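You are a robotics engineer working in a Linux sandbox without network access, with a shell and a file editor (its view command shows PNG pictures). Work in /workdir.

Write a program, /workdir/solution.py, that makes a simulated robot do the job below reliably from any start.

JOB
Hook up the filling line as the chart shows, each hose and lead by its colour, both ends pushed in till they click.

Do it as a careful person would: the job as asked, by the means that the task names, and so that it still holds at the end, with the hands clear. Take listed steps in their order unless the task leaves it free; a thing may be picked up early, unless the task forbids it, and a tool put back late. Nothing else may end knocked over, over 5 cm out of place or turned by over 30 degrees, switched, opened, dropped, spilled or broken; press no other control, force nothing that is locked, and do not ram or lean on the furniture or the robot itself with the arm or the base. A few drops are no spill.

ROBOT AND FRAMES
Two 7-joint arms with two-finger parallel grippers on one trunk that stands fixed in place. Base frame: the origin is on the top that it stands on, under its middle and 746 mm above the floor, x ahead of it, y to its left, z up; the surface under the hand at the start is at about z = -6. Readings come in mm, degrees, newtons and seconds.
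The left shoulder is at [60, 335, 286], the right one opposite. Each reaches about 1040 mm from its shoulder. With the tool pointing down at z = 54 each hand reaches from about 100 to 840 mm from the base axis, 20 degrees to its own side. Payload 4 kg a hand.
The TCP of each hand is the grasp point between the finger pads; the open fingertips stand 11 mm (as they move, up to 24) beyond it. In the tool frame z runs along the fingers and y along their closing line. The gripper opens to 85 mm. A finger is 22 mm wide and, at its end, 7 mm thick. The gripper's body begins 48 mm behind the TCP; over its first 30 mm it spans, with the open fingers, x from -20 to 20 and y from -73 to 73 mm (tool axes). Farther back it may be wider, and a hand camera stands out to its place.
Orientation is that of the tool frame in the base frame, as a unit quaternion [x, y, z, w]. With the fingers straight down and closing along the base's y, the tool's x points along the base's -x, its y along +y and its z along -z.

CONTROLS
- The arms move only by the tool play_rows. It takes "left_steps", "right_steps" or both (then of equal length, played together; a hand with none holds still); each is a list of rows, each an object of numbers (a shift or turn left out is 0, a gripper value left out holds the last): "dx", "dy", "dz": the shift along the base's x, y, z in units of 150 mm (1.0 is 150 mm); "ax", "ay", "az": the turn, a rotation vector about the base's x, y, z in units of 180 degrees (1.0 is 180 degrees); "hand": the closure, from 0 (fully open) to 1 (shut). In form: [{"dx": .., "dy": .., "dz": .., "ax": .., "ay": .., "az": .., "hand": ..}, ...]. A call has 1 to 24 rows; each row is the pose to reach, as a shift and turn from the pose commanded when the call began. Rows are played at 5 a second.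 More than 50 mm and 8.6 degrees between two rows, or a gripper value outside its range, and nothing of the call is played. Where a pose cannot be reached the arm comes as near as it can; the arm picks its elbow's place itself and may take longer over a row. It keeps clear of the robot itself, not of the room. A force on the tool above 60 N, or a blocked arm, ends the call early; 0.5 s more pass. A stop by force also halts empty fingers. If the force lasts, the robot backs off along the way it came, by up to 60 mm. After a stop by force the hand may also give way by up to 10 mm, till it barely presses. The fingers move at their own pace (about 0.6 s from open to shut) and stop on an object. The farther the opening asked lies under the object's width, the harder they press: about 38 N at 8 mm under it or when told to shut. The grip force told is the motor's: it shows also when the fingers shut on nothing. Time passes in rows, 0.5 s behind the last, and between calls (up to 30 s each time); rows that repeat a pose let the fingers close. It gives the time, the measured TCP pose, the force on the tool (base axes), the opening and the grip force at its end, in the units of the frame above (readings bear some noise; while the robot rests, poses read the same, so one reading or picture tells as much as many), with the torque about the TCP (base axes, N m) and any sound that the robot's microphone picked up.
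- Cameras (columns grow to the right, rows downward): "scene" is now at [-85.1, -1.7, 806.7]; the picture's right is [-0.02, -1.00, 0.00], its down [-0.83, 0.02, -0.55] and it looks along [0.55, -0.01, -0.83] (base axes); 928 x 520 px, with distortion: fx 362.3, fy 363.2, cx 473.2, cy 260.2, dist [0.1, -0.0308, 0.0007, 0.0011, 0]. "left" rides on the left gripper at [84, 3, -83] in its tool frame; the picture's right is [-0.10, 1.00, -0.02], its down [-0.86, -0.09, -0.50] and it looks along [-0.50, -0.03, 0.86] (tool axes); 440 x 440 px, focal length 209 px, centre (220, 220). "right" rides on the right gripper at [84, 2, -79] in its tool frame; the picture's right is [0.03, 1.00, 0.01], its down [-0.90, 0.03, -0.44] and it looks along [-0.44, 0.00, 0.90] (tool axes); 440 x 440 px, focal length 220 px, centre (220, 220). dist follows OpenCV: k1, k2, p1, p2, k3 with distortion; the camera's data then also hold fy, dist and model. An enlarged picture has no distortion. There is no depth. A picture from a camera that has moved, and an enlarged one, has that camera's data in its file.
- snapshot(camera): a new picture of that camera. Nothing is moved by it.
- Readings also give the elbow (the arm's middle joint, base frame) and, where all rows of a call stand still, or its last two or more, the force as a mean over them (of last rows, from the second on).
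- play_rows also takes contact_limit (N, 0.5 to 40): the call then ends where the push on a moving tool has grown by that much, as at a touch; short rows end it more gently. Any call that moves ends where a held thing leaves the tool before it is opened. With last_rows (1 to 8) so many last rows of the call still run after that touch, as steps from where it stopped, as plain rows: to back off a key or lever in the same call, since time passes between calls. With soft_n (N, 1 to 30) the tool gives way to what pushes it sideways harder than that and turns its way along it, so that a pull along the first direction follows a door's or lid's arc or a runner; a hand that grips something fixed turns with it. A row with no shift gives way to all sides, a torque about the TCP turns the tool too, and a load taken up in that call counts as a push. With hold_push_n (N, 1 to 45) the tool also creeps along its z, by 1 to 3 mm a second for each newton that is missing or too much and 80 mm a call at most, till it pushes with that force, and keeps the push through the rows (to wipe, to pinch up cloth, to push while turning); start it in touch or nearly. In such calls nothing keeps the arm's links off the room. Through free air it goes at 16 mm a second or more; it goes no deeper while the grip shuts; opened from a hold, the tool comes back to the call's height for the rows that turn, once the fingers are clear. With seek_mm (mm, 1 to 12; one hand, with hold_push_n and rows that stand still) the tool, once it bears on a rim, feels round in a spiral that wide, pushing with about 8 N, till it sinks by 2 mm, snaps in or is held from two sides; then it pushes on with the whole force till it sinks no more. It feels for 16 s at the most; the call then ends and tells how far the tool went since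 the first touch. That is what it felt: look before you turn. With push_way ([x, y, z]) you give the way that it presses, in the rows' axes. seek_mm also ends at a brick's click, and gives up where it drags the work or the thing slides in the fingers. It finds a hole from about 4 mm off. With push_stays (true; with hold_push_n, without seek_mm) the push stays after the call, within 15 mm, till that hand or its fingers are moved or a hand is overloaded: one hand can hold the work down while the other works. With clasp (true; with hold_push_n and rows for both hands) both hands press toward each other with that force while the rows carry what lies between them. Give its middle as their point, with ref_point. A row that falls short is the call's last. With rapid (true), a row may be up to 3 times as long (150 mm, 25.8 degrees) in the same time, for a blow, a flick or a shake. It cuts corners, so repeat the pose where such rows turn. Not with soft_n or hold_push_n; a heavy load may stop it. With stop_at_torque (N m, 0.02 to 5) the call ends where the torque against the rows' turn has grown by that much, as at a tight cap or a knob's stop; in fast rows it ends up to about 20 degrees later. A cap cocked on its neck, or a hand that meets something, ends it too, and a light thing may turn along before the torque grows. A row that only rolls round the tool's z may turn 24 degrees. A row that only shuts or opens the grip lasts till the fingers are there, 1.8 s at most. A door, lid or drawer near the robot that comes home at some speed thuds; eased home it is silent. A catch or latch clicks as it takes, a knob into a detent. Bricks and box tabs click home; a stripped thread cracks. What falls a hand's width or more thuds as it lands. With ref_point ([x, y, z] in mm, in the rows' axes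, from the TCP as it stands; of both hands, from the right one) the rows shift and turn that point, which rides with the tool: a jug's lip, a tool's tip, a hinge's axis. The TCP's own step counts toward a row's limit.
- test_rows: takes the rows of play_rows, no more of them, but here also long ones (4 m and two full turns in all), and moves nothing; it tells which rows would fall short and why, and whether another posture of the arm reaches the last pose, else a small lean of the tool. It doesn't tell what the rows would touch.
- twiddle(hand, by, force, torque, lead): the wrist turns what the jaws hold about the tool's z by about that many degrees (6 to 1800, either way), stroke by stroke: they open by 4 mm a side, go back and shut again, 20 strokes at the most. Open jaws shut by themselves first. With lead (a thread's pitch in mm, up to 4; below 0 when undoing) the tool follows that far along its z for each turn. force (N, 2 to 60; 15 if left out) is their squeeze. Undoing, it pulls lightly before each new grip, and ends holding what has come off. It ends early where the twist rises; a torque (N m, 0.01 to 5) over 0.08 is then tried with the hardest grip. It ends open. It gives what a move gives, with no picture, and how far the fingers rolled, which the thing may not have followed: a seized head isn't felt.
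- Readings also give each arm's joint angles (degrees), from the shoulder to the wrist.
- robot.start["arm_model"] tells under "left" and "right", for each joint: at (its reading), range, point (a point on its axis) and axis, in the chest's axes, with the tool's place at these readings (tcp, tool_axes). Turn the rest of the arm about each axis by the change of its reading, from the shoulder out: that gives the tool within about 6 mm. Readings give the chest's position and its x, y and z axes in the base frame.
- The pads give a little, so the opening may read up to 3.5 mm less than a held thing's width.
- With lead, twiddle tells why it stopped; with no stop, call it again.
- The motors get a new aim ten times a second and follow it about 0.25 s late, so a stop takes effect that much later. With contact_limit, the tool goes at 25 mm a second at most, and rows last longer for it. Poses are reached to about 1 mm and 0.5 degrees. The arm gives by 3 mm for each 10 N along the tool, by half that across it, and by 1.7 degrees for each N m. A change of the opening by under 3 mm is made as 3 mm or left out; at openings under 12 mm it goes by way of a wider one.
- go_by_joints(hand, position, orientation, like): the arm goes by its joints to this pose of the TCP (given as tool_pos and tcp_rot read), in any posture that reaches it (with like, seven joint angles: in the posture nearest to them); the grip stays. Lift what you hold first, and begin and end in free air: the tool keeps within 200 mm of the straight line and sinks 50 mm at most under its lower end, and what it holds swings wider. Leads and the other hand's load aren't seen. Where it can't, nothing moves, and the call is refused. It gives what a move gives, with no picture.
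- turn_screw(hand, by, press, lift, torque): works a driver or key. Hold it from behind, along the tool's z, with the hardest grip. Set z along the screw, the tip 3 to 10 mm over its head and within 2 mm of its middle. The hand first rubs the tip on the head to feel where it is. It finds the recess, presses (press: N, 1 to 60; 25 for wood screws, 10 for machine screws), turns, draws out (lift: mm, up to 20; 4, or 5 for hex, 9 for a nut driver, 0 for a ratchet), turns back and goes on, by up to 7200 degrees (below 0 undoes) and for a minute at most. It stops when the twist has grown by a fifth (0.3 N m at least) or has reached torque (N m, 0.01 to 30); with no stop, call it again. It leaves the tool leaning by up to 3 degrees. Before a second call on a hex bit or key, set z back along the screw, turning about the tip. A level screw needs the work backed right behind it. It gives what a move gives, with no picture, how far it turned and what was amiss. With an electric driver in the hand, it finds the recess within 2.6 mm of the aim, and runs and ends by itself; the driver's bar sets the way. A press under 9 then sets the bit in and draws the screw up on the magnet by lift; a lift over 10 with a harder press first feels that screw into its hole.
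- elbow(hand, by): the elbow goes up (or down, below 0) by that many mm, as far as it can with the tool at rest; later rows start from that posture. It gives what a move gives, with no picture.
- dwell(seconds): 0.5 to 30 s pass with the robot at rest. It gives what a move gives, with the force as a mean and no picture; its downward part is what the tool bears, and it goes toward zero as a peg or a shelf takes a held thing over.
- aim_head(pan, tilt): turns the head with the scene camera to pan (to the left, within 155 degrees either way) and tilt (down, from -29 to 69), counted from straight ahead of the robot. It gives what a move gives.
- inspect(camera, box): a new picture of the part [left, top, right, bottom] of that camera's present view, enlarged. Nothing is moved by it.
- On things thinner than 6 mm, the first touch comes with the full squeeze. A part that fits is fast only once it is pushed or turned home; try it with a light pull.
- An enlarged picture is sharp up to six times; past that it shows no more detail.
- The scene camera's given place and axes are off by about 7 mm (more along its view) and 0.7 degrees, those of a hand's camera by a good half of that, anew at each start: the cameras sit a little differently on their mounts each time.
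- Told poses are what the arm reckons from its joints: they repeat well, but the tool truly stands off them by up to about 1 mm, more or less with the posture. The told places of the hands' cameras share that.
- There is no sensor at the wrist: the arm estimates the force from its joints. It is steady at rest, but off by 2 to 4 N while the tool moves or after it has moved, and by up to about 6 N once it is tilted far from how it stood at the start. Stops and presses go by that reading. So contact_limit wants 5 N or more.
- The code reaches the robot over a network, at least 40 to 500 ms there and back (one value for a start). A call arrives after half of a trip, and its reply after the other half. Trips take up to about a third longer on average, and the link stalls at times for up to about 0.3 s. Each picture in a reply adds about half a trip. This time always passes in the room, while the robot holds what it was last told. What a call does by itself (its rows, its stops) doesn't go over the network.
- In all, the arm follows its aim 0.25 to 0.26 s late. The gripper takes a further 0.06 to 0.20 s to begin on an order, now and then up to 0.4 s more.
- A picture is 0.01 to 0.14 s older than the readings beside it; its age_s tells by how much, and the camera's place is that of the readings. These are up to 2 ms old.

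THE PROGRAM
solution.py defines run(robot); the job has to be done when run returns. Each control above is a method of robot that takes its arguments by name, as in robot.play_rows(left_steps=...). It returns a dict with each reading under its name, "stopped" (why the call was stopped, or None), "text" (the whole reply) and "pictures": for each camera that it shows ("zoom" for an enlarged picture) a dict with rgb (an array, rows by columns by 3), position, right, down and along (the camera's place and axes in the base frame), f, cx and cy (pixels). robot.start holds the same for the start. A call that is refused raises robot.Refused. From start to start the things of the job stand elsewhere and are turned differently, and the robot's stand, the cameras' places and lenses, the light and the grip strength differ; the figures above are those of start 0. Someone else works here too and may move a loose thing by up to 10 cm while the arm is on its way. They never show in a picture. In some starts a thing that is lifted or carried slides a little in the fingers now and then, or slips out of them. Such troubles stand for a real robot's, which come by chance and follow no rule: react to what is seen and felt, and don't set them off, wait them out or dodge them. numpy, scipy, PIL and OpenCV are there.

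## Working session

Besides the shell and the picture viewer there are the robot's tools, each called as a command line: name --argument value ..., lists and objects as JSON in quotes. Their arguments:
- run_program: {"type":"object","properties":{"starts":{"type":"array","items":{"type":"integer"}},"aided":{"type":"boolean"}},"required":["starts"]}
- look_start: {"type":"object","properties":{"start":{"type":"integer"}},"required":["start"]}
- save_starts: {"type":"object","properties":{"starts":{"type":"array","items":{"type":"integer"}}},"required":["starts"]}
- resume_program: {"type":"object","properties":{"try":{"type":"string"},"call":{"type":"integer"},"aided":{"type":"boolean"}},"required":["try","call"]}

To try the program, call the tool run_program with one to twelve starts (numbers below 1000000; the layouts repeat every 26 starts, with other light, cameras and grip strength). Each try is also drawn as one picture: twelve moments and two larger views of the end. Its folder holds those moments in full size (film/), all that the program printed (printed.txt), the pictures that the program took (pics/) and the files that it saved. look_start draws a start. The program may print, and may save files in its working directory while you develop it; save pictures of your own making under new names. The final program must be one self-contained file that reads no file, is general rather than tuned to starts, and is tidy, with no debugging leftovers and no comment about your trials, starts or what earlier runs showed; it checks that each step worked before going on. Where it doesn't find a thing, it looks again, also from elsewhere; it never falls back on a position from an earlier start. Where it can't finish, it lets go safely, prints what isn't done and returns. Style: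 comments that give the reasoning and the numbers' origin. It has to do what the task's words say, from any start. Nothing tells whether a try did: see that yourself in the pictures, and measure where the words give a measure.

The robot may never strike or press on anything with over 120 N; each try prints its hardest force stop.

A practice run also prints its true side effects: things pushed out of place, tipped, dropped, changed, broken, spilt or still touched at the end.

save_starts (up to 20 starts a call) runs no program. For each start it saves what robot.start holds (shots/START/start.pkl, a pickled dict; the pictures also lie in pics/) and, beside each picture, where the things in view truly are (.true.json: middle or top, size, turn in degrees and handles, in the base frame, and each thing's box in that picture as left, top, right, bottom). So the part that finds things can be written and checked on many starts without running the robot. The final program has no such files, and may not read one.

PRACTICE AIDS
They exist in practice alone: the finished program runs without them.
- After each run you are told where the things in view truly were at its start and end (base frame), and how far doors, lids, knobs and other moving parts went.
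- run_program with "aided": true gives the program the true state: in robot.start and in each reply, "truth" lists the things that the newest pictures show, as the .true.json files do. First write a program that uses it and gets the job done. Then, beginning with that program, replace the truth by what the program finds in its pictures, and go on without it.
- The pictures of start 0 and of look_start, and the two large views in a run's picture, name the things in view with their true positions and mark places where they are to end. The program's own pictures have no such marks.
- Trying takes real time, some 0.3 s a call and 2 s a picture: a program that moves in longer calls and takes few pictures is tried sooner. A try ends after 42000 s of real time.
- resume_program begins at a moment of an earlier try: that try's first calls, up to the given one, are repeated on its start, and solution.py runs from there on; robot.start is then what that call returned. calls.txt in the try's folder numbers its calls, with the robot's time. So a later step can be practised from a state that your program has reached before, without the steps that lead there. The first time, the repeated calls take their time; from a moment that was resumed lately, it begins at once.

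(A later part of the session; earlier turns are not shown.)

```bash
cd /workdir && cat src/k_job.py | head -420
```

```text
# -------------------------------------------------------------------------------------- the job

class Job:
    def __init__(self, robot):
        self.rig = Rig(robot)
        self.arms = list(self.rig.arms.values())
        self.survey = Survey(self.rig)
        self.wiring = None
        self.head_error = np.zeros(3)
        self.loose = []  # the newest sightings of loose plugs
        self.last_seen = {}  # colour: where its other end was
        self.visited = []  # (colour, place, whether a plug was there) of each attempt
        self.snags = []  # where the fingers came down in vain since they last took something
        self.attempts = {colour: 0 for colour in COLOURS}  # since one of its ends last went in
        self.rng = np.random.default_rng(0)
        self.lost = {colour: 0 for colour in COLOURS}  # how often a search for it found nothing
        self.pops = 0

    # --- getting to know the place

    def park(self, but=None):
        for arm in self.arms:
            if arm is not but:
                arm.park()

    def look_at(self, target, distance, headings=range(0, 360, 45), leans=(-15, 5, 25, 45)):
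        """Bring the hand that gets there most easily to see the target, from as steep as it can."""
        best = None
        for arm, heading, (rank, lean) in itertools.product(self.arms, headings, enumerate(leans)):
            tool = viewing_pose(arm, target, self.rig.line.heading + heading, lean, distance)
            sight = np.linspace(tool.out(arm.mount.pos), target, 12)[:-2]
            if self.rig.room_distance(sight).min() > 0 and all(
                    to_segment(sight, a, b).min() > r for a, b, r in MAST + arm.capsules()[:2] + arm.other.capsules()[:2]):
                plan = arm.plan([tool], arm.gap)
                if plan and (best is None or plan[0] + 2 * rank < best[0]):
                    best = (plan[0] + 2 * rank, arm, tool)
        if best is None:
            return self.look_at(target, distance + 100, headings, leans) if distance < 450 else None
        self.park(but=best[1])
        best[1].rise()
        return best[1] if best[1].go(best[2]) else None

    def find_devices(self):
        rig = self.rig
        rig.line = find_line(rig.head)
        for arm in self.arms:
            arm.set_gap(TRAVEL_GAP)
        self.park()
        for pan in (0.0, -35.0, 35.0, -70.0, 70.0):
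            rig.call("aim_head", pan=pan, tilt=55.0)
            by_head = rig.line = find_line(rig.look("scene"))
            if by_head is not None:
                break
        else:
            raise Trouble("the row of devices is not in sight")
        for arm in self.arms:
            self.survey.measure(arm)
            arm.park()
        # The hands have now placed the row exactly; that tells how far the head's camera is off.
        middle = SOCKET_PLACES.mean(0)
        true, ray = rig.line.out(middle) - rig.head.pose.pos, by_head.out(middle) - rig.head.pose.pos
        self.head_error = true - ray * true[2] / ray[2]
        save_survey(rig)  #dev

    def find_wiring(self):
        rig = self.rig
        corners = chart_grid(rig.line)[[0, 0, -1, -1], [0, -1, 0, -1]]
        self.wiring = read_chart(rig.look("scene", corners), rig.line)
        for distance in (330, 400, 280):
            if self.wiring is None:
                arm = self.look_at(rig.line.out([140, -290, 290]), distance, (0, -25, 25), (55, 40))
                self.wiring = arm and read_chart(rig.look(arm.name, corners), rig.line)
        if self.wiring is None:
            raise Trouble("the chart can't be read")

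    # --- choosing the next plug

    def open_sockets(self, colour):
        return [k for k in self.wiring[colour] if k not in self.rig.plugged]

    def map_of(self, views, slack=2.0):
        return BenchMap(self.rig, views, slack, [self.colour_of(k) for k in self.rig.plugged], self.snags)

    def take_in(self, bench):
        """Put what a new map shows in place of older sightings there."""
        wanted = [colour for colour in COLOURS if self.open_sockets(colour)]
        # Once a search has failed, fainter sightings count too. The end that is in its socket doesn't.
        new = [seen for colour in wanted for seen in bench.plugs(colour, 0.25 if self.lost[colour] else 0.45) if all(
            to_segment(self.survey.socket(k).out([-20, 0, 0]), bench.eye, seen.pose.pos) > 25
            for k in self.wiring[colour] if k in self.rig.plugged)]
        around = lattice(np.eye(3)[:2], (-50, -15, 20), (-20, 20))
        self.loose = new + [old for old in self.loose if old.colour in wanted and not bench.shows(old.pose.out(around))
                            and all(seen.colour != old.colour or length(seen.pose.pos - old.pose.pos) > 40 for seen in new)]
        return new

    def overview(self):
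        self.park()
        views = [self.rig.look("scene", self.rig.line.out(lattice(np.eye(3)[:2], (0, -420), ends)), 10)
                 for ends in ((250, -330), (-300, -880))]
        for view in views:
            view.pose = view.pose.shifted(self.head_error)
        bench = self.map_of(views, slack=4)
        self.take_in(bench)
        save_map(bench, self.loose)  #dev
        return bench

    def search(self, colour):
        """Look with the hands for a plug that the head doesn't see, first where its cord led."""
        line = self.rig.line
        places = list(line.out(lattice(np.eye(3)[:2], (-80, -290), np.linspace(100, -820, 5))))
        if colour in self.last_seen:
            places = [self.last_seen[colour]] + sorted(places, key=lambda place: length(place - self.last_seen[colour]))
        anchor = self.anchor(colour)
        for place in places:
            arm = (anchor is None or length(place - anchor) < SHAPES[colour].reach + 100) and self.look_at(place, 280)
            if arm:
                bench = self.map_of([self.rig.look(arm.name)])
                if any(seen.colour == colour and self.is_real(seen) for seen in self.take_in(bench)):
                    return bench
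        self.lost[colour] += 1
        raise Trouble(f"a {colour} plug is not to be found")

    def visits(self, seen):
        """For each earlier attempt at a sighting's place: whether a plug was there."""
        return [there for colour, place, there in self.visited if colour == seen.colour and length(place - seen.pose.pos) < 25]

    def is_real(self, seen):
        """A faint sighting that came to nothing twice is no plug."""
        return self.visits(seen).count(False) < (4 if seen.score > 0.7 else 2)

    def anchor(self, colour):
        """Where the cord bends off behind its plug that is in a socket; None while both ends are loose."""
        fast = [k for k in self.wiring[colour] if k in self.rig.plugged]
        return self.survey.socket(fast[0]).out(KNEE) if fast else None

    def destination(self, seen):
        """A plug's socket, and the turn toward it that leaves the cord in a plain bow, without a
        loop: clockwise for its left end, the other way for its right end."""
        line, anchor = self.rig.line, self.anchor(seen.colour)
        root = seen.path[-1] if anchor is None else anchor
        chord = (bearing(seen.pose.pos - root) - line.heading) % 360
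        k = self.open_sockets(seen.colour)[0 if chord < 180 else -1]
        heading = chord + wrap(seen.pose.heading - line.heading - chord)
        return k, (0 if k == self.wiring[seen.colour][0] else 360) - heading

    def in_bow(self, colour, point):
        """Whether that cord, once hooked up, hangs over or round this point."""
        x, y, _ = self.rig.line.into(point)
        left, right = (SOCKETS[k].y for k in self.wiring[colour])
        return x > -BOW and right - 30 < y < left + 30

    def fences_in(self, colour, seen):
        """Whether that cord's bow parts a plug from its socket, so that the two cords would link."""
        return self.in_bow(colour, seen.pose.pos) and not self.in_bow(colour, self.survey.socket(self.destination(seen)[0]).pos)

    def traps(self, seen):
        """The hooked-up cords from under which a plug should be drawn first. That is tried twice."""
        return [colour for colour in seen.under if self.attempts[seen.colour] < 2
                and not self.open_sockets(colour) and self.fences_in(colour, seen)]

    def next_colour(self):
        """Finish a cord that is begun. Else take one that lies on top, that will hang over no loose
        plug and that is near the devices, for it is then drawn across no other."""
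        wanted = [colour for colour in COLOURS if self.open_sockets(colour)]
        sure = [seen for seen in self.loose if seen.score > 0.6]
        under = {(seen.colour, other) for seen in sure for other in seen.under}

        def cost(colour):
            return (-10 * (self.anchor(colour) is not None) + 2.5 * max(self.attempts[colour] - 3, 0) + 15 * self.lost[colour]
                    + 4 * any((colour, other) in under and (other, colour) not in under for other in wanted)
                    + 2 * sum(int(self.in_bow(colour, seen.pose.pos)) + self.fences_in(colour, seen) for seen in sure if seen.colour != colour)
                    - np.mean([self.rig.line.into(seen.path)[:, 0].mean() for seen in sure if seen.colour == colour] or [-500]) / 100)

        return min(wanted, key=cost)

    def hookup_move(self, bench, seen):
        """How to hook a plug up as it lies. After a failure only a bare landing will do, after three none."""
        turn_of = len(self.visits(seen)) % 4
        places = landings(bench, seen.colour, seen.pose, SHAPES[seen.colour].body, turn_of == 0) if turn_of < 3 else []
        return plan_hookup(self.rig, seen.colour, seen.pose, places, *self.destination(seen), self.anchor(seen.colour))

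    def other_end(self, seen):
        """Where the cord's other plug will lie once this one is in its socket."""
        shape, socket = SHAPES[seen.colour], self.survey.socket(self.destination(seen)[0])
        onward = unit(seen.path[-1] - seen.path[max(len(seen.path) - 8, 0)])
        place = seen.path[-1] + onward * (shape.reach + TAIL - 5 * len(seen.path))
        root = socket.out([-70, 0, -SOCKET_HEIGHT])
        if length(place - root) < shape.reach:
            return Pose.aimed(place, bearing(onward))
        return Pose.aimed(root + unit(place - root) * shape.reach, bearing(place - root))

    def next_plug(self):
        bench = self.overview()
        colour = self.next_colour()
        if not any(seen.colour == colour and self.is_real(seen) for seen in self.loose):
            bench = self.search(colour)
        ranked = []
        for seen in self.loose:
            if seen.colour == colour and self.is_real(seen):
                move = self.hookup_move(bench, seen)
                cost = (20 if move is None else move.cost) + 30 * ramp(seen.score, 0.75, 0.45) + 10 * len(self.visits(seen))
                cost -= 30 * bool(self.traps(seen))
                if self.anchor(colour) is None:
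                    other_socket = sum(self.wiring[colour]) - self.destination(seen)[0]
                    cost += 2 * awkwardness(self.rig, bench, colour, self.other_end(seen), other_socket)
                ranked.append((cost, seen, move))
        print("NEXT", colour, [(round(c), self.rig.line.into(s.pose.pos)[:2].round().tolist(), m and m.arm.name) for c, s, m in ranked], "call", len(REC.log) - 1)  #dev
        return min(ranked, key=lambda entry: entry[0])[1:]

    # --- handling a plug

    def go_over(self, move):
        self.park(but=move.arm)
        if abs(move.arm.joints - move.posture).max() > 6:
            move.arm.travel(move.posture, move.hold.over(LOOK))

    def examine(self, seen, move):
        """Look at a plug from close by. Gives a map of its surroundings and a new, exact sighting."""
        for _ in range(3):
            if move is not None:
                self.go_over(move)
            arm = move.arm if move is not None else self.look_at(seen.pose.pos, 230)
            if arm is None:
                break
            bench = self.map_of([self.rig.look(arm.name)])
            near = [new for new in self.take_in(bench) if new.colour == seen.colour and length(new.pose.pos - seen.pose.pos) < 140]
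            save_map(bench, near)  #dev
            before, seen = seen, min(near, key=lambda new: length(new.pose.pos - seen.pose.pos) - 100 * new.score, default=seen)
            # Its outline may show a plug where its colour doesn't.
            plug = measure_lying(arm, seen.colour, seen.pose, 8 if near else 18) if length(seen.pose.pos - before.pose.pos) < 50 else None
            if plug is not None:
                return bench, seen._replace(pose=plug)
            if not near:
                break
            move = None
        raise Trouble(f"the {seen.colour} plug is not where it was seen")

    def take(self, move, seen):
        """Take a plug, after a last look, or its cord. Gives the handle's pose in the tool's frame."""
        arm, hold, colour = move.arm, move.hold, seen.colour
        self.go_over(move)
        if not arm.glide(hold.over(80), gap=hold.opening) or not arm.glide(hold.over(HOVER), limit=8):
            raise Trouble(f"the hand met something over the {colour} cord")
        if hold.radius == SHAPES[colour].body:
            plug = measure_lying(arm, colour, seen.pose)
            if plug is None:
                raise Trouble(f"the {colour} plug has moved")
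            hold = hold._replace(handle=plug @ seen.pose.inverse() @ hold.handle)
        self.snags.append(((hold.handle @ PINCH).out([hold.slide, 0, 0]), hold.opening))
        if not arm.glide(hold.over(18), hold.over(0), limit=6):
            arm.glide(hold.over(0), limit=8)  # so light a touch may be only the reading's error
        if arm.pose.pos[2] > hold.grasp.pos[2] + 2.5:
            raise Trouble(f"a finger came down on something beside the {colour} cord")
        if hold.slide:
            hold = slide_along(arm, colour, hold, plug)
        held = arm.pose.inverse() @ hold.handle
        arm.set_gap(0)
        print("  took", arm.name, "gap", arm.gap, "grip", arm._read("grip_force"), "off", hold.handle.into(arm.pose.pos) - hold.handle.into(hold.grasp.pos))  #dev
        # A plug reads its own width; a soft cord reads less, down to nothing.
        if not (-1.8 if hold.radius == SHAPES[colour].body else -4.5) < arm.gap - 2 * hold.radius < min(1.8, hold.radius / 4):
            raise Trouble(f"the fingers did not close on the {colour} cord alone")
        self.snags.clear()
        # The closing fingers centre the plug and set it straight between them.
        ahead = unit(held.ahead * (1, 0, 1))
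        return Pose(held.pos * (1, 0, 1), np.array([ahead, (0, 1, 0), np.cross(ahead, (0, 1, 0))]).T)

    def tow_move(self, bench, seen, traps):
        rng = self.rng if self.attempts[seen.colour] > 2 else None
        among_bows = any(not self.open_sockets(colour) and self.in_bow(colour, seen.pose.pos) for colour in COLOURS)
        return plan_tow(self.rig, bench, seen, *self.destination(seen), self.anchor(seen.colour), among_bows, traps, rng)

    def tow(self, seen, move):
        if move is None:
            raise Trouble(f"no hand can get at the {seen.colour} plug")
        print("  TOW", move.arm.name, "r", move.hold.radius, describe(move, self.rig), self.traps(seen))  #dev
        self.take(move, seen)
        move.arm.glide(*move.hold.tools, limit=10)

    def hook_up(self, seen, move):
        arm, hold, colour, k = move.arm, move.hold, seen.colour, self.destination(seen)[0]
        socket = self.survey.socket(k)
        print("  HOOK", arm.name, SOCKETS[k].label, "swing", round(self.destination(seen)[1]), describe(move, self.rig))  #dev
        held = self.take(move, seen)
        if self.anchor(colour) is None:
            self.last_seen[colour] = self.other_end(seen).pos
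        self.loose = [other for other in self.loose if other.colour != colour]
        # A plug that is home holds about 30 N, so a cord that catches stops the arm well before.
        arrived = arm.glide(*hold.tools[:-3], limit=12)
        if arrived:
            arm.brace(hold.tools[-3:], USUAL_PUSH * socket.ahead)
        if not arrived or not arm.glide(*hold.tools[-3:-1], limit=12):
            raise Trouble(f"the {colour} cord caught, or its plug slipped out, on the way")
        clicked = insert(arm, colour, k, socket, held)
        self.rig.plugged[k] = False
        arm.set_gap(2 * hold.radius + 10)
        self.judge(arm, colour, k, HARDEST_PUSH if clicked else 0.0)

    def judge(self, arm, colour, k, force):
        """Note what a hand sees in a socket after a push with that force: nothing, a plug that stands
        out, or one that is home. Short of its click it stands out by 2 to 3 mm, and the camera errs
        by up to 1.5, so the picture counts for more the weaker the push was."""
        socket = self.survey.socket(k)
        firm, standout = force > USUAL_PUSH - 4, measure_standout(arm, colour, socket)
        if standout is not None:
            self.rig.plugged[k] = firm and standout < (2.3 if force > HARDEST_PUSH - 4 else 1.3)
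        elif find_socket(self.rig.look(arm.name, socket.pos, 20), self.rig.line, socket.pos, SOCKETS[k].hole, 5) is not None:
            self.rig.plugged.pop(k, None)
        else:
            self.rig.plugged[k] = firm
        print("  JUDGE", SOCKETS[k].label, self.rig.plugged.get(k))  #dev

    def colour_of(self, k):
        return next(colour for colour in COLOURS if k in self.wiring[colour])

    def push_again(self, k):
        """Go back to a plug that sits in its socket but isn't home."""
        colour, socket = self.colour_of(k), self.survey.socket(k)
        radius = SHAPES[colour].body
        del self.rig.plugged[k]  # so that it is no obstacle to the hand
        try:
            neck = socket @ Pose([-BODY, 0, 0])
            grips = [(lean / 5 + abs(roll) / 7, Pose.aimed([0, 0, 0], 0, 0, roll) @ grip_frame(radius, lean, 0, 0))
                     for lean in (10, 20) for roll in (0, -15, 15, -30, 30)]
            move = cheapest_move(self.arms, [(penalty, Hold(neck, radius, grip, 2 * radius + 10, 0, [neck @ Pose([10, 0, 0])]))
                                             for penalty, grip in grips], HARDEST_PUSH * socket.ahead)
            if move is None:
                raise Trouble(f"no hand reaches {SOCKETS[k].label}")
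            print("  AGAIN", move.arm.name, SOCKETS[k].label, describe(move, self.rig))  #dev
            self.go_over(move)
            if not move.arm.glide(move.hold.over(HOVER), move.hold.grasp, gap=move.hold.opening, limit=8):
                raise Trouble(f"the hand met something at {SOCKETS[k].label}")
            force = press_home(move.arm, colour, socket, move.hold.grip)
        finally:
            self.rig.plugged[k] = False
        self.judge(move.arm, colour, k, force)

    def check_sockets(self):
        for k, home in sorted(self.rig.plugged.items()):
            arm = self.look_at(self.survey.socket(k).out([-15, 0, 0]), 200, (0, -25, 25, -50, 50), (10, 20, 35))
            if arm is not None:
                self.judge(arm, self.colour_of(k), k, HARDEST_PUSH if home else 0.0)

    def clear_hands(self):
        """Lay down whatever a hand still holds, let go and lift the hands off the work."""
        line = self.rig.line
        for arm in self.arms:
            if 2 < arm.gap < 19:
                tips = line.into(arm.pose.out([0, 0, fingertip(arm.gap)]))
                if tips[2] > 25:
                    arm.glide(arm.aim.shifted(min(-120 - tips[0], 0) * line.ahead), limit=10)
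                if tips[2] > 8:
                    arm.glide(arm.aim.shifted((5 - tips[2]) * UP), limit=6)
            if arm.gap < 19:
                arm.set_gap(24)
            arm.rise()

    def work_on_next_plug(self):
        (seen, move), bench = self.next_plug(), None
        try:
            bench, seen = self.examine(seen, move)
            freeing = self.traps(seen) and self.tow_move(bench, seen, self.traps(seen))
            hookup = not freeing and self.hookup_move(bench, seen)
            if hookup:
                self.hook_up(seen, hookup)
            else:
                self.tow(seen, freeing or self.tow_move(bench, seen, []))
        finally:
            self.attempts[seen.colour] += 1
            self.visited.append((seen.colour, seen.pose.pos, bench is not None))
        if hookup:
            self.attempts[seen.colour] = 0

    def unfinished(self):
        return [k for k in range(len(SOCKETS)) if not self.rig.plugged.get(k)]

    def work(self):
        self.find_devices()
        self.find_wiring()
        pushes = [0] * len(SOCKETS)
        for _ in range(60):  # twelve plugs, and room for mishaps
            half_in = [k for k, home in self.rig.plugged.items() if not home and pushes[k] < 2]
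            try:
                if self.rig.heard.count("pop") > self.pops:  # a plug has come out somewhere
                    self.pops = self.rig.heard.count("pop")
                    self.check_sockets()
                elif half_in:
                    pushes[half_in[0]] += 1
                    self.push_again(half_in[0])
                elif any(self.open_sockets(colour) and self.lost[colour] < 3 for colour in COLOURS):
                    self.work_on_next_plug()
                else:
                    before = dict(self.rig.plugged)
                    self.check_sockets()
                    if self.rig.plugged == before:
                        return
            except (Trouble, self.rig.robot.Refused) as trouble:
                print(f"Trying again, since {trouble}.")
            self.clear_hands()


def run(robot):
    job = Job(robot)
    for step in (job.work, job.clear_hands, job.park):
        try:
            step()
        except (Trouble, robot.Refused) as trouble:
            print(f"Stopped, since {trouble}.")
    final_picture(job)  #dev
    missing = [SOCKETS[k].label for k in job.unfinished()]
    print(f"Not done: {', '.join(missing)}." if missing else "All twelve ends are home as the chart shows.")
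```

```bash
cd /workdir && cat src/a_head.py src/b_view.py src/c_line.py src/f_chart.py src/g_cords.py
```

```text
"""Hook up the filling line as its chart shows.

The head camera finds the row of devices and the loose cords. The hand cameras read the chart
and measure the sockets. Each plug is then measured from close by, taken by its body, carried to
its socket, measured again in the fingers and pushed straight in till it clicks.

Lengths are in mm, angles in degrees, forces in newtons, all in the base frame unless told.
"""
import itertools
from collections import namedtuple

import cv2
import numpy as np
from scipy import ndimage
from scipy.optimize import least_squares, minimize
from scipy.spatial.transform import Rotation as Rot

HANDS = ("left", "right")
UP = np.array([0.0, 0.0, 1.0])
COLOURS = ("red", "yellow", "blue", "green", "white", "black")


class Trouble(Exception):
    """A step did not work; the message says which."""


# ------------------------------------------------------------------------------ small geometry

def wrap(deg):
    return (deg + 180.0) % 360.0 - 180.0


def unit(v):
    v = np.asarray(v, float)
    return v / np.maximum(np.linalg.norm(v, axis=-1, keepdims=True), 1e-9)


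def length(v):
    return np.linalg.norm(v, axis=-1)


def spin(axis, deg):
    """Rotation matrices (stacked like deg) about the axis 'x', 'y' or 'z'."""
    c, s = np.cos(np.radians(deg)), np.sin(np.radians(deg))
    i, j, k = {"x": (1, 2, 0), "y": (2, 0, 1), "z": (0, 1, 2)}[axis]
    m = np.zeros(np.shape(deg) + (3, 3))
    m[..., i, i] = m[..., j, j] = c
    m[..., j, i], m[..., i, j], m[..., k, k] = s, -s, 1.0
    return m


def turn(rotvec):
    return Rot.from_rotvec(rotvec, degrees=True).as_matrix()


def turn_vector(matrix):
    return Rot.from_matrix(matrix).as_rotvec(degrees=True)


def bearing(v):
    return float(np.degrees(np.arctan2(v[1], v[0])))


def lattice(ways, *spans):
    """All shifts that are made of one step from each span, along the matching way."""
    return np.array(list(itertools.product(*spans))) @ np.array(ways)


class Pose:
    """A frame: its origin and its axes (the columns of rot). a @ b chains two of them."""

    def __init__(self, pos, rot=np.eye(3)):
        self.pos, self.rot = np.array(pos, float), np.array(rot, float)

    @classmethod
    def aimed(cls, pos, heading, rise=0.0, roll=0.0):
        """A frame whose x points to that heading and rises by that angle."""
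        return cls(pos, spin("z", heading) @ spin("y", -rise) @ spin("x", roll))

    def __matmul__(self, other):
        return Pose(self.out(other.pos), self.rot @ other.rot)

    def inverse(self):
        return Pose(-self.pos @ self.rot, self.rot.T)

    def out(self, points):
        return np.asarray(points, float) @ self.rot.T + self.pos

    def into(self, points):
        return (np.asarray(points, float) - self.pos) @ self.rot

    def shifted(self, by):
        return Pose(self.pos + by, self.rot)

    @property
    def ahead(self):
        return self.rot[:, 0]

    @property
    def heading(self):
        return bearing(self.ahead)

    @property
    def rise(self):
        return float(np.degrees(np.arcsin(np.clip(self.rot[2, 0], -1, 1))))


# ------------------------------------------------------------------------------------ pictures

class View:
    """A picture with its camera. The camera's frame has x right, y down and z along the view."""

    def __init__(self, picture):
        self.rgb = picture["rgb"]
        u, _, vt = np.linalg.svd(np.array([picture[k] for k in ("right", "down", "along")], float).T)
        self.told = self.pose = Pose(picture["position"], u @ vt)
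        self.focal = np.array([picture["f"], picture.get("fy", picture["f"])], float)
        # The told centre counts from the picture's corner, the arrays from its first pixel's middle.
        self.centre = np.array([picture["cx"], picture["cy"]], float) - 0.5
        self.dist = np.array(picture.get("dist", np.zeros(5)), float)
        self.size = np.array(self.rgb.shape[1::-1])
        self.hidden = np.zeros(self.rgb.shape[:2], np.uint8)  # 1 where the robot itself shows

    def project(self, points):
        c = self.pose.into(points)
        xy = c[..., :2] / np.maximum(c[..., 2:], 1e-2)
        if self.dist.any():
            k1, k2, p1, p2, k3 = self.dist[:5]
            x, y = xy[..., 0], xy[..., 1]
            r2 = np.minimum(x * x + y * y, 3.0)  # the polynomial folds back outside the picture
            k = 1 + r2 * (k1 + r2 * (k2 + r2 * k3))
            xy = np.stack([x * k + 2 * p1 * x * y + p2 * (r2 + 2 * x * x),
                           y * k + 2 * p2 * x * y + p1 * (r2 + 2 * y * y)], -1)
        return xy * self.focal + self.centre

    def pixels_per_mm(self, points):
        return self.focal[0] / np.maximum(self.pose.into(points)[..., 2], 1.0)

    def sample(self, points):
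        """The colours at a grid of points in the room, and whether the picture shows each."""
        uv = np.clip(self.project(points), -10, 1e4).astype(np.float32)
        rgb = cv2.remap(self.rgb.astype(np.float32), uv, None, cv2.INTER_LINEAR, borderMode=cv2.BORDER_REPLICATE)
        return rgb, cv2.remap(self.hidden, uv, None, cv2.INTER_NEAREST, borderValue=1) == 0


def ramp(x, zero, one):
    return np.clip((x - zero) / (one - zero), 0.0, 1.0)


def tints(ratio, white=0.25):
    """How much each pixel looks like each colour (0 to 1), given as its ratio to the grey bench.
    Against the bench the cords' hues lie within 8 degrees of those below in any light, their
    saturation is over 0.4, black is under half as bright and white brighter by that share."""
    hue, sat, val = cv2.split(cv2.cvtColor(ratio.astype(np.float32), cv2.COLOR_RGB2HSV))
    vivid = ramp(sat, 0.17, 0.33) * ramp(val, 0.3, 0.45)
    out = {name: vivid * ramp(abs(wrap(hue - middle)), width + 8, width)
           for name, middle, width in (("red", 3, 16), ("yellow", 46, 17), ("green", 135, 32), ("blue", 217, 25))}
    out["white"] = ramp(ratio.min(-1) - 1, 0.03 + white / 5, white) * ramp(sat, 0.3, 0.18)
    out["black"] = ramp(val, 0.7, 0.5) * ramp(sat, 0.4, 0.25)
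    return out


# ---------------------------------------------------------------------------- the row of devices

# The line's frame: origin on the bench under the urn's socket, x into the devices, y to the left
# of one who faces them. These are the devices' own sizes, measured in pictures; they say where to
# look and what to keep clear of. Each socket's true place is measured before it is used.
# name: (left edge, right edge, depth, height, colour)
DEVICES = {
    "URN": (28, -28, 65, 80, "black"),
    "FILTER": (-75, -175, 96, 80, "blue"),
    "PUMP": (-190, -435, 118, 80, "white"),
    "NOZZLES": (-445, -548, 40, 80, "green"),
    "SWITCH": (-562, -627, 72, 80, "yellow"),
    "BATTERY": (-637, -707, 137, 90, "black"),
}
# Taller things as boxes (near, far, right, left, height): the pump's heads, the filter's cartridge,
# the nozzles' stand, the start button and the chart.
TALL = [(30, 100, -340, -200, 110), (20, 80, -152, -98, 180), (55, 140, -540, -450, 165),
        (15, 55, -615, -575, 105), (150, 330, -550, -30, 420)]
URN_AXIS, URN_RADIUS, URN_HEIGHT = (110.0, 0.0), 78.0, 305.0
WALL = 330.0

# The sockets in the order of the chart and of the row: (label, place along the row, hole's radius).
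Socket = namedtuple("Socket", "label y hole")
SOCKETS = [Socket("URN OUT", 0, 4.5), Socket("FILTER IN", -100, 4.5), Socket("FILTER OUT", -150, 4.5),
           Socket("PUMP IN", -220, 4.5), Socket("PUMP A", -265, 4.5), Socket("PUMP B", -310, 4.5),
           Socket("PUMP START", -360, 2.25), Socket("PUMP POWER", -405, 3.25),
           Socket("NOZZLES A", -475, 4.5), Socket("NOZZLES B", -520, 4.5),
           Socket("SWITCH START", -590, 2.25), Socket("BATTERY POWER", -665, 3.25)]
SOCKET_HEIGHT = 45.7
SOCKET_PLACES = np.array([(0.0, s.y, SOCKET_HEIGHT) for s in SOCKETS])


def distance_to_line(p):
    """From points in the line's frame to the nearest device, the chart or the wall."""
    x, y, z = p[..., 0], p[..., 1], p[..., 2]
    beside_urn = np.hypot(x - URN_AXIS[0], y - URN_AXIS[1]) - URN_RADIUS
    nearest = np.minimum(WALL - x, np.hypot(np.maximum(beside_urn, 0), np.maximum(z - URN_HEIGHT, 0)))
    for near, far, right, left, height in TALL + [(0, d, r, l, h) for l, r, d, h, _ in DEVICES.values()]:
        nearest = np.minimum(nearest, np.sqrt((x - np.clip(x, near, far)) ** 2 + (y - np.clip(y, right, left)) ** 2
                                              + np.maximum(z - height, 0) ** 2))
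    return nearest


def find_line(view):
    """The line's frame to about 20 mm, from the run of the devices' colours; None if not seen."""
    cell, top = 5.0, 80.0
    axis = np.arange(-1100, 1100, cell)
    x, y = np.meshgrid(axis, axis, indexing="ij")
    rgb, shown = view.sample(np.stack([x, y, np.full_like(x, top)], -1))
    bench = np.median(rgb[shown & (np.hypot(x, y) < 400)], axis=0)
    maps = {name: cv2.GaussianBlur(m * shown, (0, 0), 1.2) for name, m in tints(rgb / bench).items()}
    spots = [(colour, np.array([(d, a, z) for a in np.linspace(left - 6, right + 6, 7) for d, z in (
        (0, 4), (0, 30), (6, height), (depth - 16, height), (depth - 4, height))]))
             for left, right, depth, height, colour in DEVICES.values()]

    def match(origins, heading):
        shares = []
        for colour, spot in spots:
            ray = np.pad(origins, ((0, 0), (0, 1)))[:, None] + spot @ spin("z", heading).T - view.pose.pos
            on_map = view.pose.pos[:2] + ray[..., :2] * (top - view.pose.pos[2]) / ray[..., 2:]
            shares.append(ndimage.map_coordinates(maps[colour], ((on_map - axis[0]) / cell).T, order=1).mean(0))
        return np.mean(shares, axis=0)

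    # The filter is the only broad blue thing, so every heading is tried round such places.
    blue = np.argwhere(cv2.blur(maps["blue"], (5, 5))[::2, ::2] > 0.7) * 2 * cell + axis[0]
    if not len(blue):
        return None
    tries = []
    for heading in range(-180, 180, 2):
        origins = blue - spin("z", heading)[:2, :2] @ (12, -125)
        scores = match(origins, heading)
        tries.append((scores.max(), *origins[scores.argmax()], heading))
    first = np.array(max(tries)[1:])
    best = minimize(lambda p: -match(p[None, :2], p[2])[0], first, method="Nelder-Mead",
                    options={"initial_simplex": first + np.vstack([np.zeros(3), np.diag([10, 10, 2])])})
    return Pose.aimed([*best.x[:2], 0.0], best.x[2]) if -best.fun > 0.4 else None


# ------------------------------------------------------------------------------------ the chart

# The chart draws the sockets as a row of dots 14 mm wide, in their order, each in the colour of
# its cord. These are the dots' places as shares of the row, which is about 360 mm long.
DOTS = np.array([0, 0.111, 0.187, 0.285, 0.361, 0.437, 0.513, 0.590, 0.686, 0.762, 0.873, 1])
CHART_CELL = 1.5


def chart_grid(line):
    """Points in the plane in which the chart roughly leans, behind the pump."""
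    y, up = np.meshgrid(np.arange(20, -600, -CHART_CELL), np.arange(300, 20, -CHART_CELL))
    return line.out(np.stack([175 + 0.42 * up, y, 115 + 0.91 * up], -1))


def read_chart(view, line):
    """The numbers of the two sockets of each colour, from left to right; None if not readable."""
    rgb, shown = view.sample(chart_grid(line))
    paper = np.percentile(rgb[50:-30, 120:-120], 65, axis=(0, 1))
    inks = [name for name in COLOURS if name != "white"]
    shares = tints(rgb / paper)
    # Over 10 mm a dot is all of one colour, unlike a line or a letter, and it has paper round it.
    filled = np.stack([cv2.blur(shares[name] * shown, (7, 7)) for name in inks])
    on_paper = ramp(cv2.blur(filled.max(0), (25, 25)), 0.55, 0.42)
    dot = cv2.dilate(ramp(filled.max(0), 0.6, 1.0) * on_paper, np.ones((3, 3)))
    firsts = np.argwhere(cv2.dilate(dot, np.ones((3, 3))) > 0.3)
    best = (0.0, None)
    for span, slope, skew in itertools.product(range(320, 411, 4), np.arange(-0.14, 0.141, 0.01), (-0.08, -0.04, 0, 0.04, 0.08)):
        row = np.outer(DOTS + skew * DOTS * (1 - DOTS), [slope, 1]) * span / CHART_CELL
        places = firsts[:, None] + np.round(row).astype(int)
        places = places[((places >= 0) & (places < dot.shape)).all((1, 2))]
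        score = dot[places[..., 0], places[..., 1]].sum(1)
        if len(score) and score.max() > best[0]:
            best = (score.max(), places[score.argmax()])
    if best[0] < 6:
        return None
    names = []
    for r, c in best[1]:
        near = filled[:, max(r - 1, 0):r + 2, max(c - 1, 0):c + 2].max((1, 2))
        names.append(inks[near.argmax()] if near.max() > 0.55 else "white")
    wiring = {colour: [k for k, name in enumerate(names) if name == colour] for colour in COLOURS}
    fits = all(len(pair) == 2 and all(SOCKETS[k].hole == SHAPES[colour].pin + 0.5 for k in pair)
               for colour, pair in wiring.items())
    return wiring if fits else None


# ------------------------------------------------------------------- finding cords and plugs

# A plug's frame: origin in the middle of its body's front, x along its nose or pin. Its parts, as
# measured in pictures: the radii of body, pin and cord, and the lengths of pin and cord.
Shape = namedtuple("Shape", "body pin cord nose reach")
SHAPES = {"red": Shape(8, 4, 3.5, 12, 195), "yellow": Shape(8, 4, 3.5, 12, 190),
          "blue": Shape(8, 4, 3.5, 12, 310), "green": Shape(8, 4, 3.5, 12, 310),
          "white": Shape(7, 1.75, 2, 14, 340), "black": Shape(7, 2.75, 2, 9.5, 340)}
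BODY, TAIL = 29.0, 36.0  # from the body's front to its back, and to where the cord begins
KNEE = np.array([-TAIL - 20, 0, 0])  # a cord runs straight for about 20 mm before it bends

# path: its cord in steps of 5 mm; under: for each colour that lies over it, how far along it first does
Sighting = namedtuple("Sighting", "colour pose score path under")


class BenchMap:
    """Views laid flat on the bench in front of the devices, with each colour's share in each cell."""

    CELL, FAR, LEFT, RIGHT = 1.25, -540.0, 320.0, -980.0

    def __init__(self, rig, views, slack=2.0, hung=(), snags=()):
        """The views share one camera place, which may be off by slack. hung: the colours that hang
        from a socket; snags: (place, opening) where the fingers came down in vain."""
        line = self.line = rig.line
        self.eye, self.hung, self.snags = views[0].pose.pos, hung, snags
        eye = line.into(self.eye)
        x, y = np.meshgrid(np.arange(self.FAR, 10, self.CELL), np.arange(self.RIGHT, self.LEFT, self.CELL), indexing="ij")
        grid = np.stack([x, y, np.full_like(x, 7.0)], -1)
        coarse = grid[::2, ::2]
        screened = np.min([rig.room_distance(line.out(coarse + (eye - coarse) * (z - 7) / (eye[2] - 7)))
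                           for z in (0, 7, SOCKET_HEIGHT, 78)], 0) < slack
        on_bench = cv2.resize(screened.astype(np.uint8), x.shape[::-1]) == 0
        self.shown, self.ratio, shine = np.zeros(x.shape, bool), np.ones(grid.shape, np.float32), np.zeros(x.shape)
        for view in views:
            rgb, shown = view.sample(line.out(grid))
            shown &= on_bench
            if shown.any():
                bare = self._bare(rgb, shown)[shown]
                self.ratio[shown], shine[shown] = rgb[shown] / bare, ramp(bare.mean(-1), 135, 185)
                self.shown |= shown
        # White is up to twice as bright as a dull bench, but only 1.2 times as bright as one that shines.
        self.share = {name: share.astype(np.float32) for name, share in tints(self.ratio, 0.25 - 0.14 * shine).items()}
        self.cords = {name: ndimage.binary_opening(share > 0.7, np.ones((2, 2))) for name, share in self.share.items()}
        # Within 7 mm of a cord its shadow is as dark as the black lead; only the lead runs on from there.
        shaded = ndimage.distance_transform_edt(~np.any([self.cords[name] for name in COLOURS[:5]], 0)) < 7 / self.CELL
        self.cords["black"] = ndimage.binary_dilation(self.cords["black"] & ~shaded, iterations=7, mask=self.cords["black"])

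    @staticmethod
    def _bare(rgb, shown):
        """The bare bench's colour at each cell, with its soft shadows: a median over 55 mm."""
        nearest = ndimage.distance_transform_edt(~shown[::3, ::3], return_distances=False, return_indices=True)
        # What isn't shown is filled by mirroring, so that a cord along its rim doesn't spread.
        mirrored = np.clip(2 * nearest - np.indices(nearest.shape[1:]), 0, np.array(nearest.shape[1:])[:, None, None] - 1)
        small = rgb[::3, ::3][tuple(nearest)][tuple(mirrored)]
        bare = cv2.medianBlur(small.astype(np.uint8), 15).astype(np.float32)
        return np.maximum(cv2.resize(cv2.blur(bare, (5, 5)), rgb.shape[1::-1]), 8.0)

    def _at(self, layer, xy, outside=0.0):
        cells = (np.asarray(xy)[..., :2] - (self.FAR, self.RIGHT)) / self.CELL
        return ndimage.map_coordinates(layer, np.moveaxis(cells, -1, 0), output=float, order=1, cval=outside)

    def others(self, colour):
        return np.max([share for name, share in self.share.items() if name != colour], axis=0)

    def shows(self, points):
        return (self._at(self.shown, self.line.into(points)) > 0.9).all()

    def clutter(self, colour, pose, back, front, near, far):
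        """The area (mm2) that cords cover in two strips, one on each side of a plug's x. The plug's
        own colour counts only behind its body. A cord that hangs may be at any height."""
        across = np.arange(near, far)
        spots = lattice(np.eye(3)[:2], np.arange(back, front), np.r_[across, -across])
        points, area = pose.out(spots), 0.0
        sight = (self.eye - points) / (self.eye - points)[:, 2:]
        for name, cord in self.cords.items():
            heights = (0, 12, 24) if name in self.hung and name != colour else [0]
            cover = np.max([self._at(cord, self.line.into(points + height * sight)) for height in heights], 0)
            area += (cover * (name != colour or spots[:, 0] < -TAIL)).sum()
        return area

    def plugs(self, colour, least=0.45):
        """The plugs of that colour down to the least score, the surest (1) first. A plug is a patch
        of the body's size that has its cord behind it and nothing of its colour beside or ahead of it."""
        shape = SHAPES[colour]
        gloss = cv2.getStructuringElement(cv2.MORPH_ELLIPSE, (7, 7))  # a bright streak runs along the body
        bridged = cv2.morphologyEx(self.cords[colour].astype(np.float32), cv2.MORPH_CLOSE, gloss, iterations=3)
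        covered = bridged * cv2.dilate(self.others(colour), np.ones((3, 3)))  # another cord may hang across it
        share = cv2.morphologyEx(np.maximum(self.share[colour], covered), cv2.MORPH_CLOSE, gloss)
        thick = cv2.blur(share, (9, 9))
        cells = np.argwhere((thick > least + 0.1) & (thick > cv2.dilate(thick, np.ones((9, 9))) - 0.15))
        if not len(cells):
            return []
        middles = cells[::len(cells) // 4000 + 1] * self.CELL + (self.FAR, self.RIGHT)
        headings = np.arange(0, 360, 6.0)

        def probe(layer, along, across, outside=0.0):
            spots = np.stack(np.meshgrid(along, across, indexing="ij"), -1) @ spin("z", -headings)[:, None, :2, :2]
            return self._at(layer, middles[:, None, None, None] + spots, outside)

        cord = np.maximum(cv2.dilate(share, np.ones((7, 7))), 0.4 * ~self.shown)
        sides = np.array([-1, 1])
        flanks = (0.55 if colour == "white" else 0.65) * shape.body  # in shade, white is as grey as the bench
        score = (probe(share, np.linspace(-11, 13, 7), flanks * sides).min(-1).mean(-1)
                 - 0.6 * probe(share, (-12, -4, 4, 12), (shape.body + 4) * sides).mean((-1, -2))
                 - 0.3 * probe(share, (-22, -26), 7 * sides).mean((-1, -2))
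                 - 0.6 * probe(share, (18, 22, 26, 32), (-4, 0, 4)).max(-1).mean(-1)
                 - 0.4 * (1 - probe(cord, (-30, -37, -44), [0], 0.4).mean((-1, -2))))
        found = []
        while score.max() > least and len(found) < 4:
            k, h = np.unravel_index(score.argmax(), score.shape)
            local = Pose.aimed([*middles[k], shape.body], headings[h]) @ Pose([BODY / 2, 0, 0])
            path, under, firm = self._trace(colour, local)
            if firm:
                found.append(Sighting(colour, self.line @ local, score[k, h], self.line.out(path), under))
            score[length(middles - middles[k]) < 15] = 0
        return found

    def _trace(self, colour, plug):
        """Follow the cord from a plug by a beam search. Gives its path, the colours that lie over
        it, and whether it begins as a cord should."""
        step, share, shape = 5.0, self.share[colour], SHAPES[colour]
        gain = cv2.blur(np.maximum(cv2.dilate(share, np.ones((2, 2))), 0.45 * np.maximum(self.others(colour), ~self.shown)), (2, 2), anchor=(0, 0)) - 0.5
        paths, headings, totals = plug.out([[[-TAIL, 0, 0]]])[..., :2], np.array([plug.heading + 180]), np.zeros((1, 1))
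        bends = np.arange(-36, 37, 9.0)
        for _ in range(int(shape.reach / step) - 3):
            heading = (headings[:, None] + bends).ravel()
            came = np.repeat(np.arange(len(paths)), len(bends))
            point = paths[came, -1] + step * spin("z", heading)[:, :2, 0]
            total = totals[came, -1] + self._at(gain, point, -0.05) - np.tile((bends / 60) ** 2, len(paths))
            order = np.argsort(-total)
            _, unlike = np.unique(np.round(np.c_[point / 2, heading / 15])[order], axis=0, return_index=True)
            keep = order[np.sort(unlike)[:60]]
            paths, headings = np.concatenate([paths[came[keep]], point[keep, None]], 1), heading[keep]
            totals = np.c_[totals[came[keep]], total[keep]]
        path = paths[0, :max(totals[0].argmax(), 1) + 1]
        fine = np.concatenate([np.linspace(a, b, 5, endpoint=False) for a, b in zip(path, path[1:])])
        broken = self._at(cv2.dilate(share, np.ones((2, 2))), fine) < 0.6
        broken[:6] = False  # the ferrule
        covered = {name: broken & (self._at(self.share[name], fine) > 0.5) for name in COLOURS if name != colour}
        under = {name: int(places.argmax()) for name, places in covered.items() if places.any()}
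        return np.c_[path, np.full(len(path), shape.cord)], under, totals[0, 12] > -0.7
```

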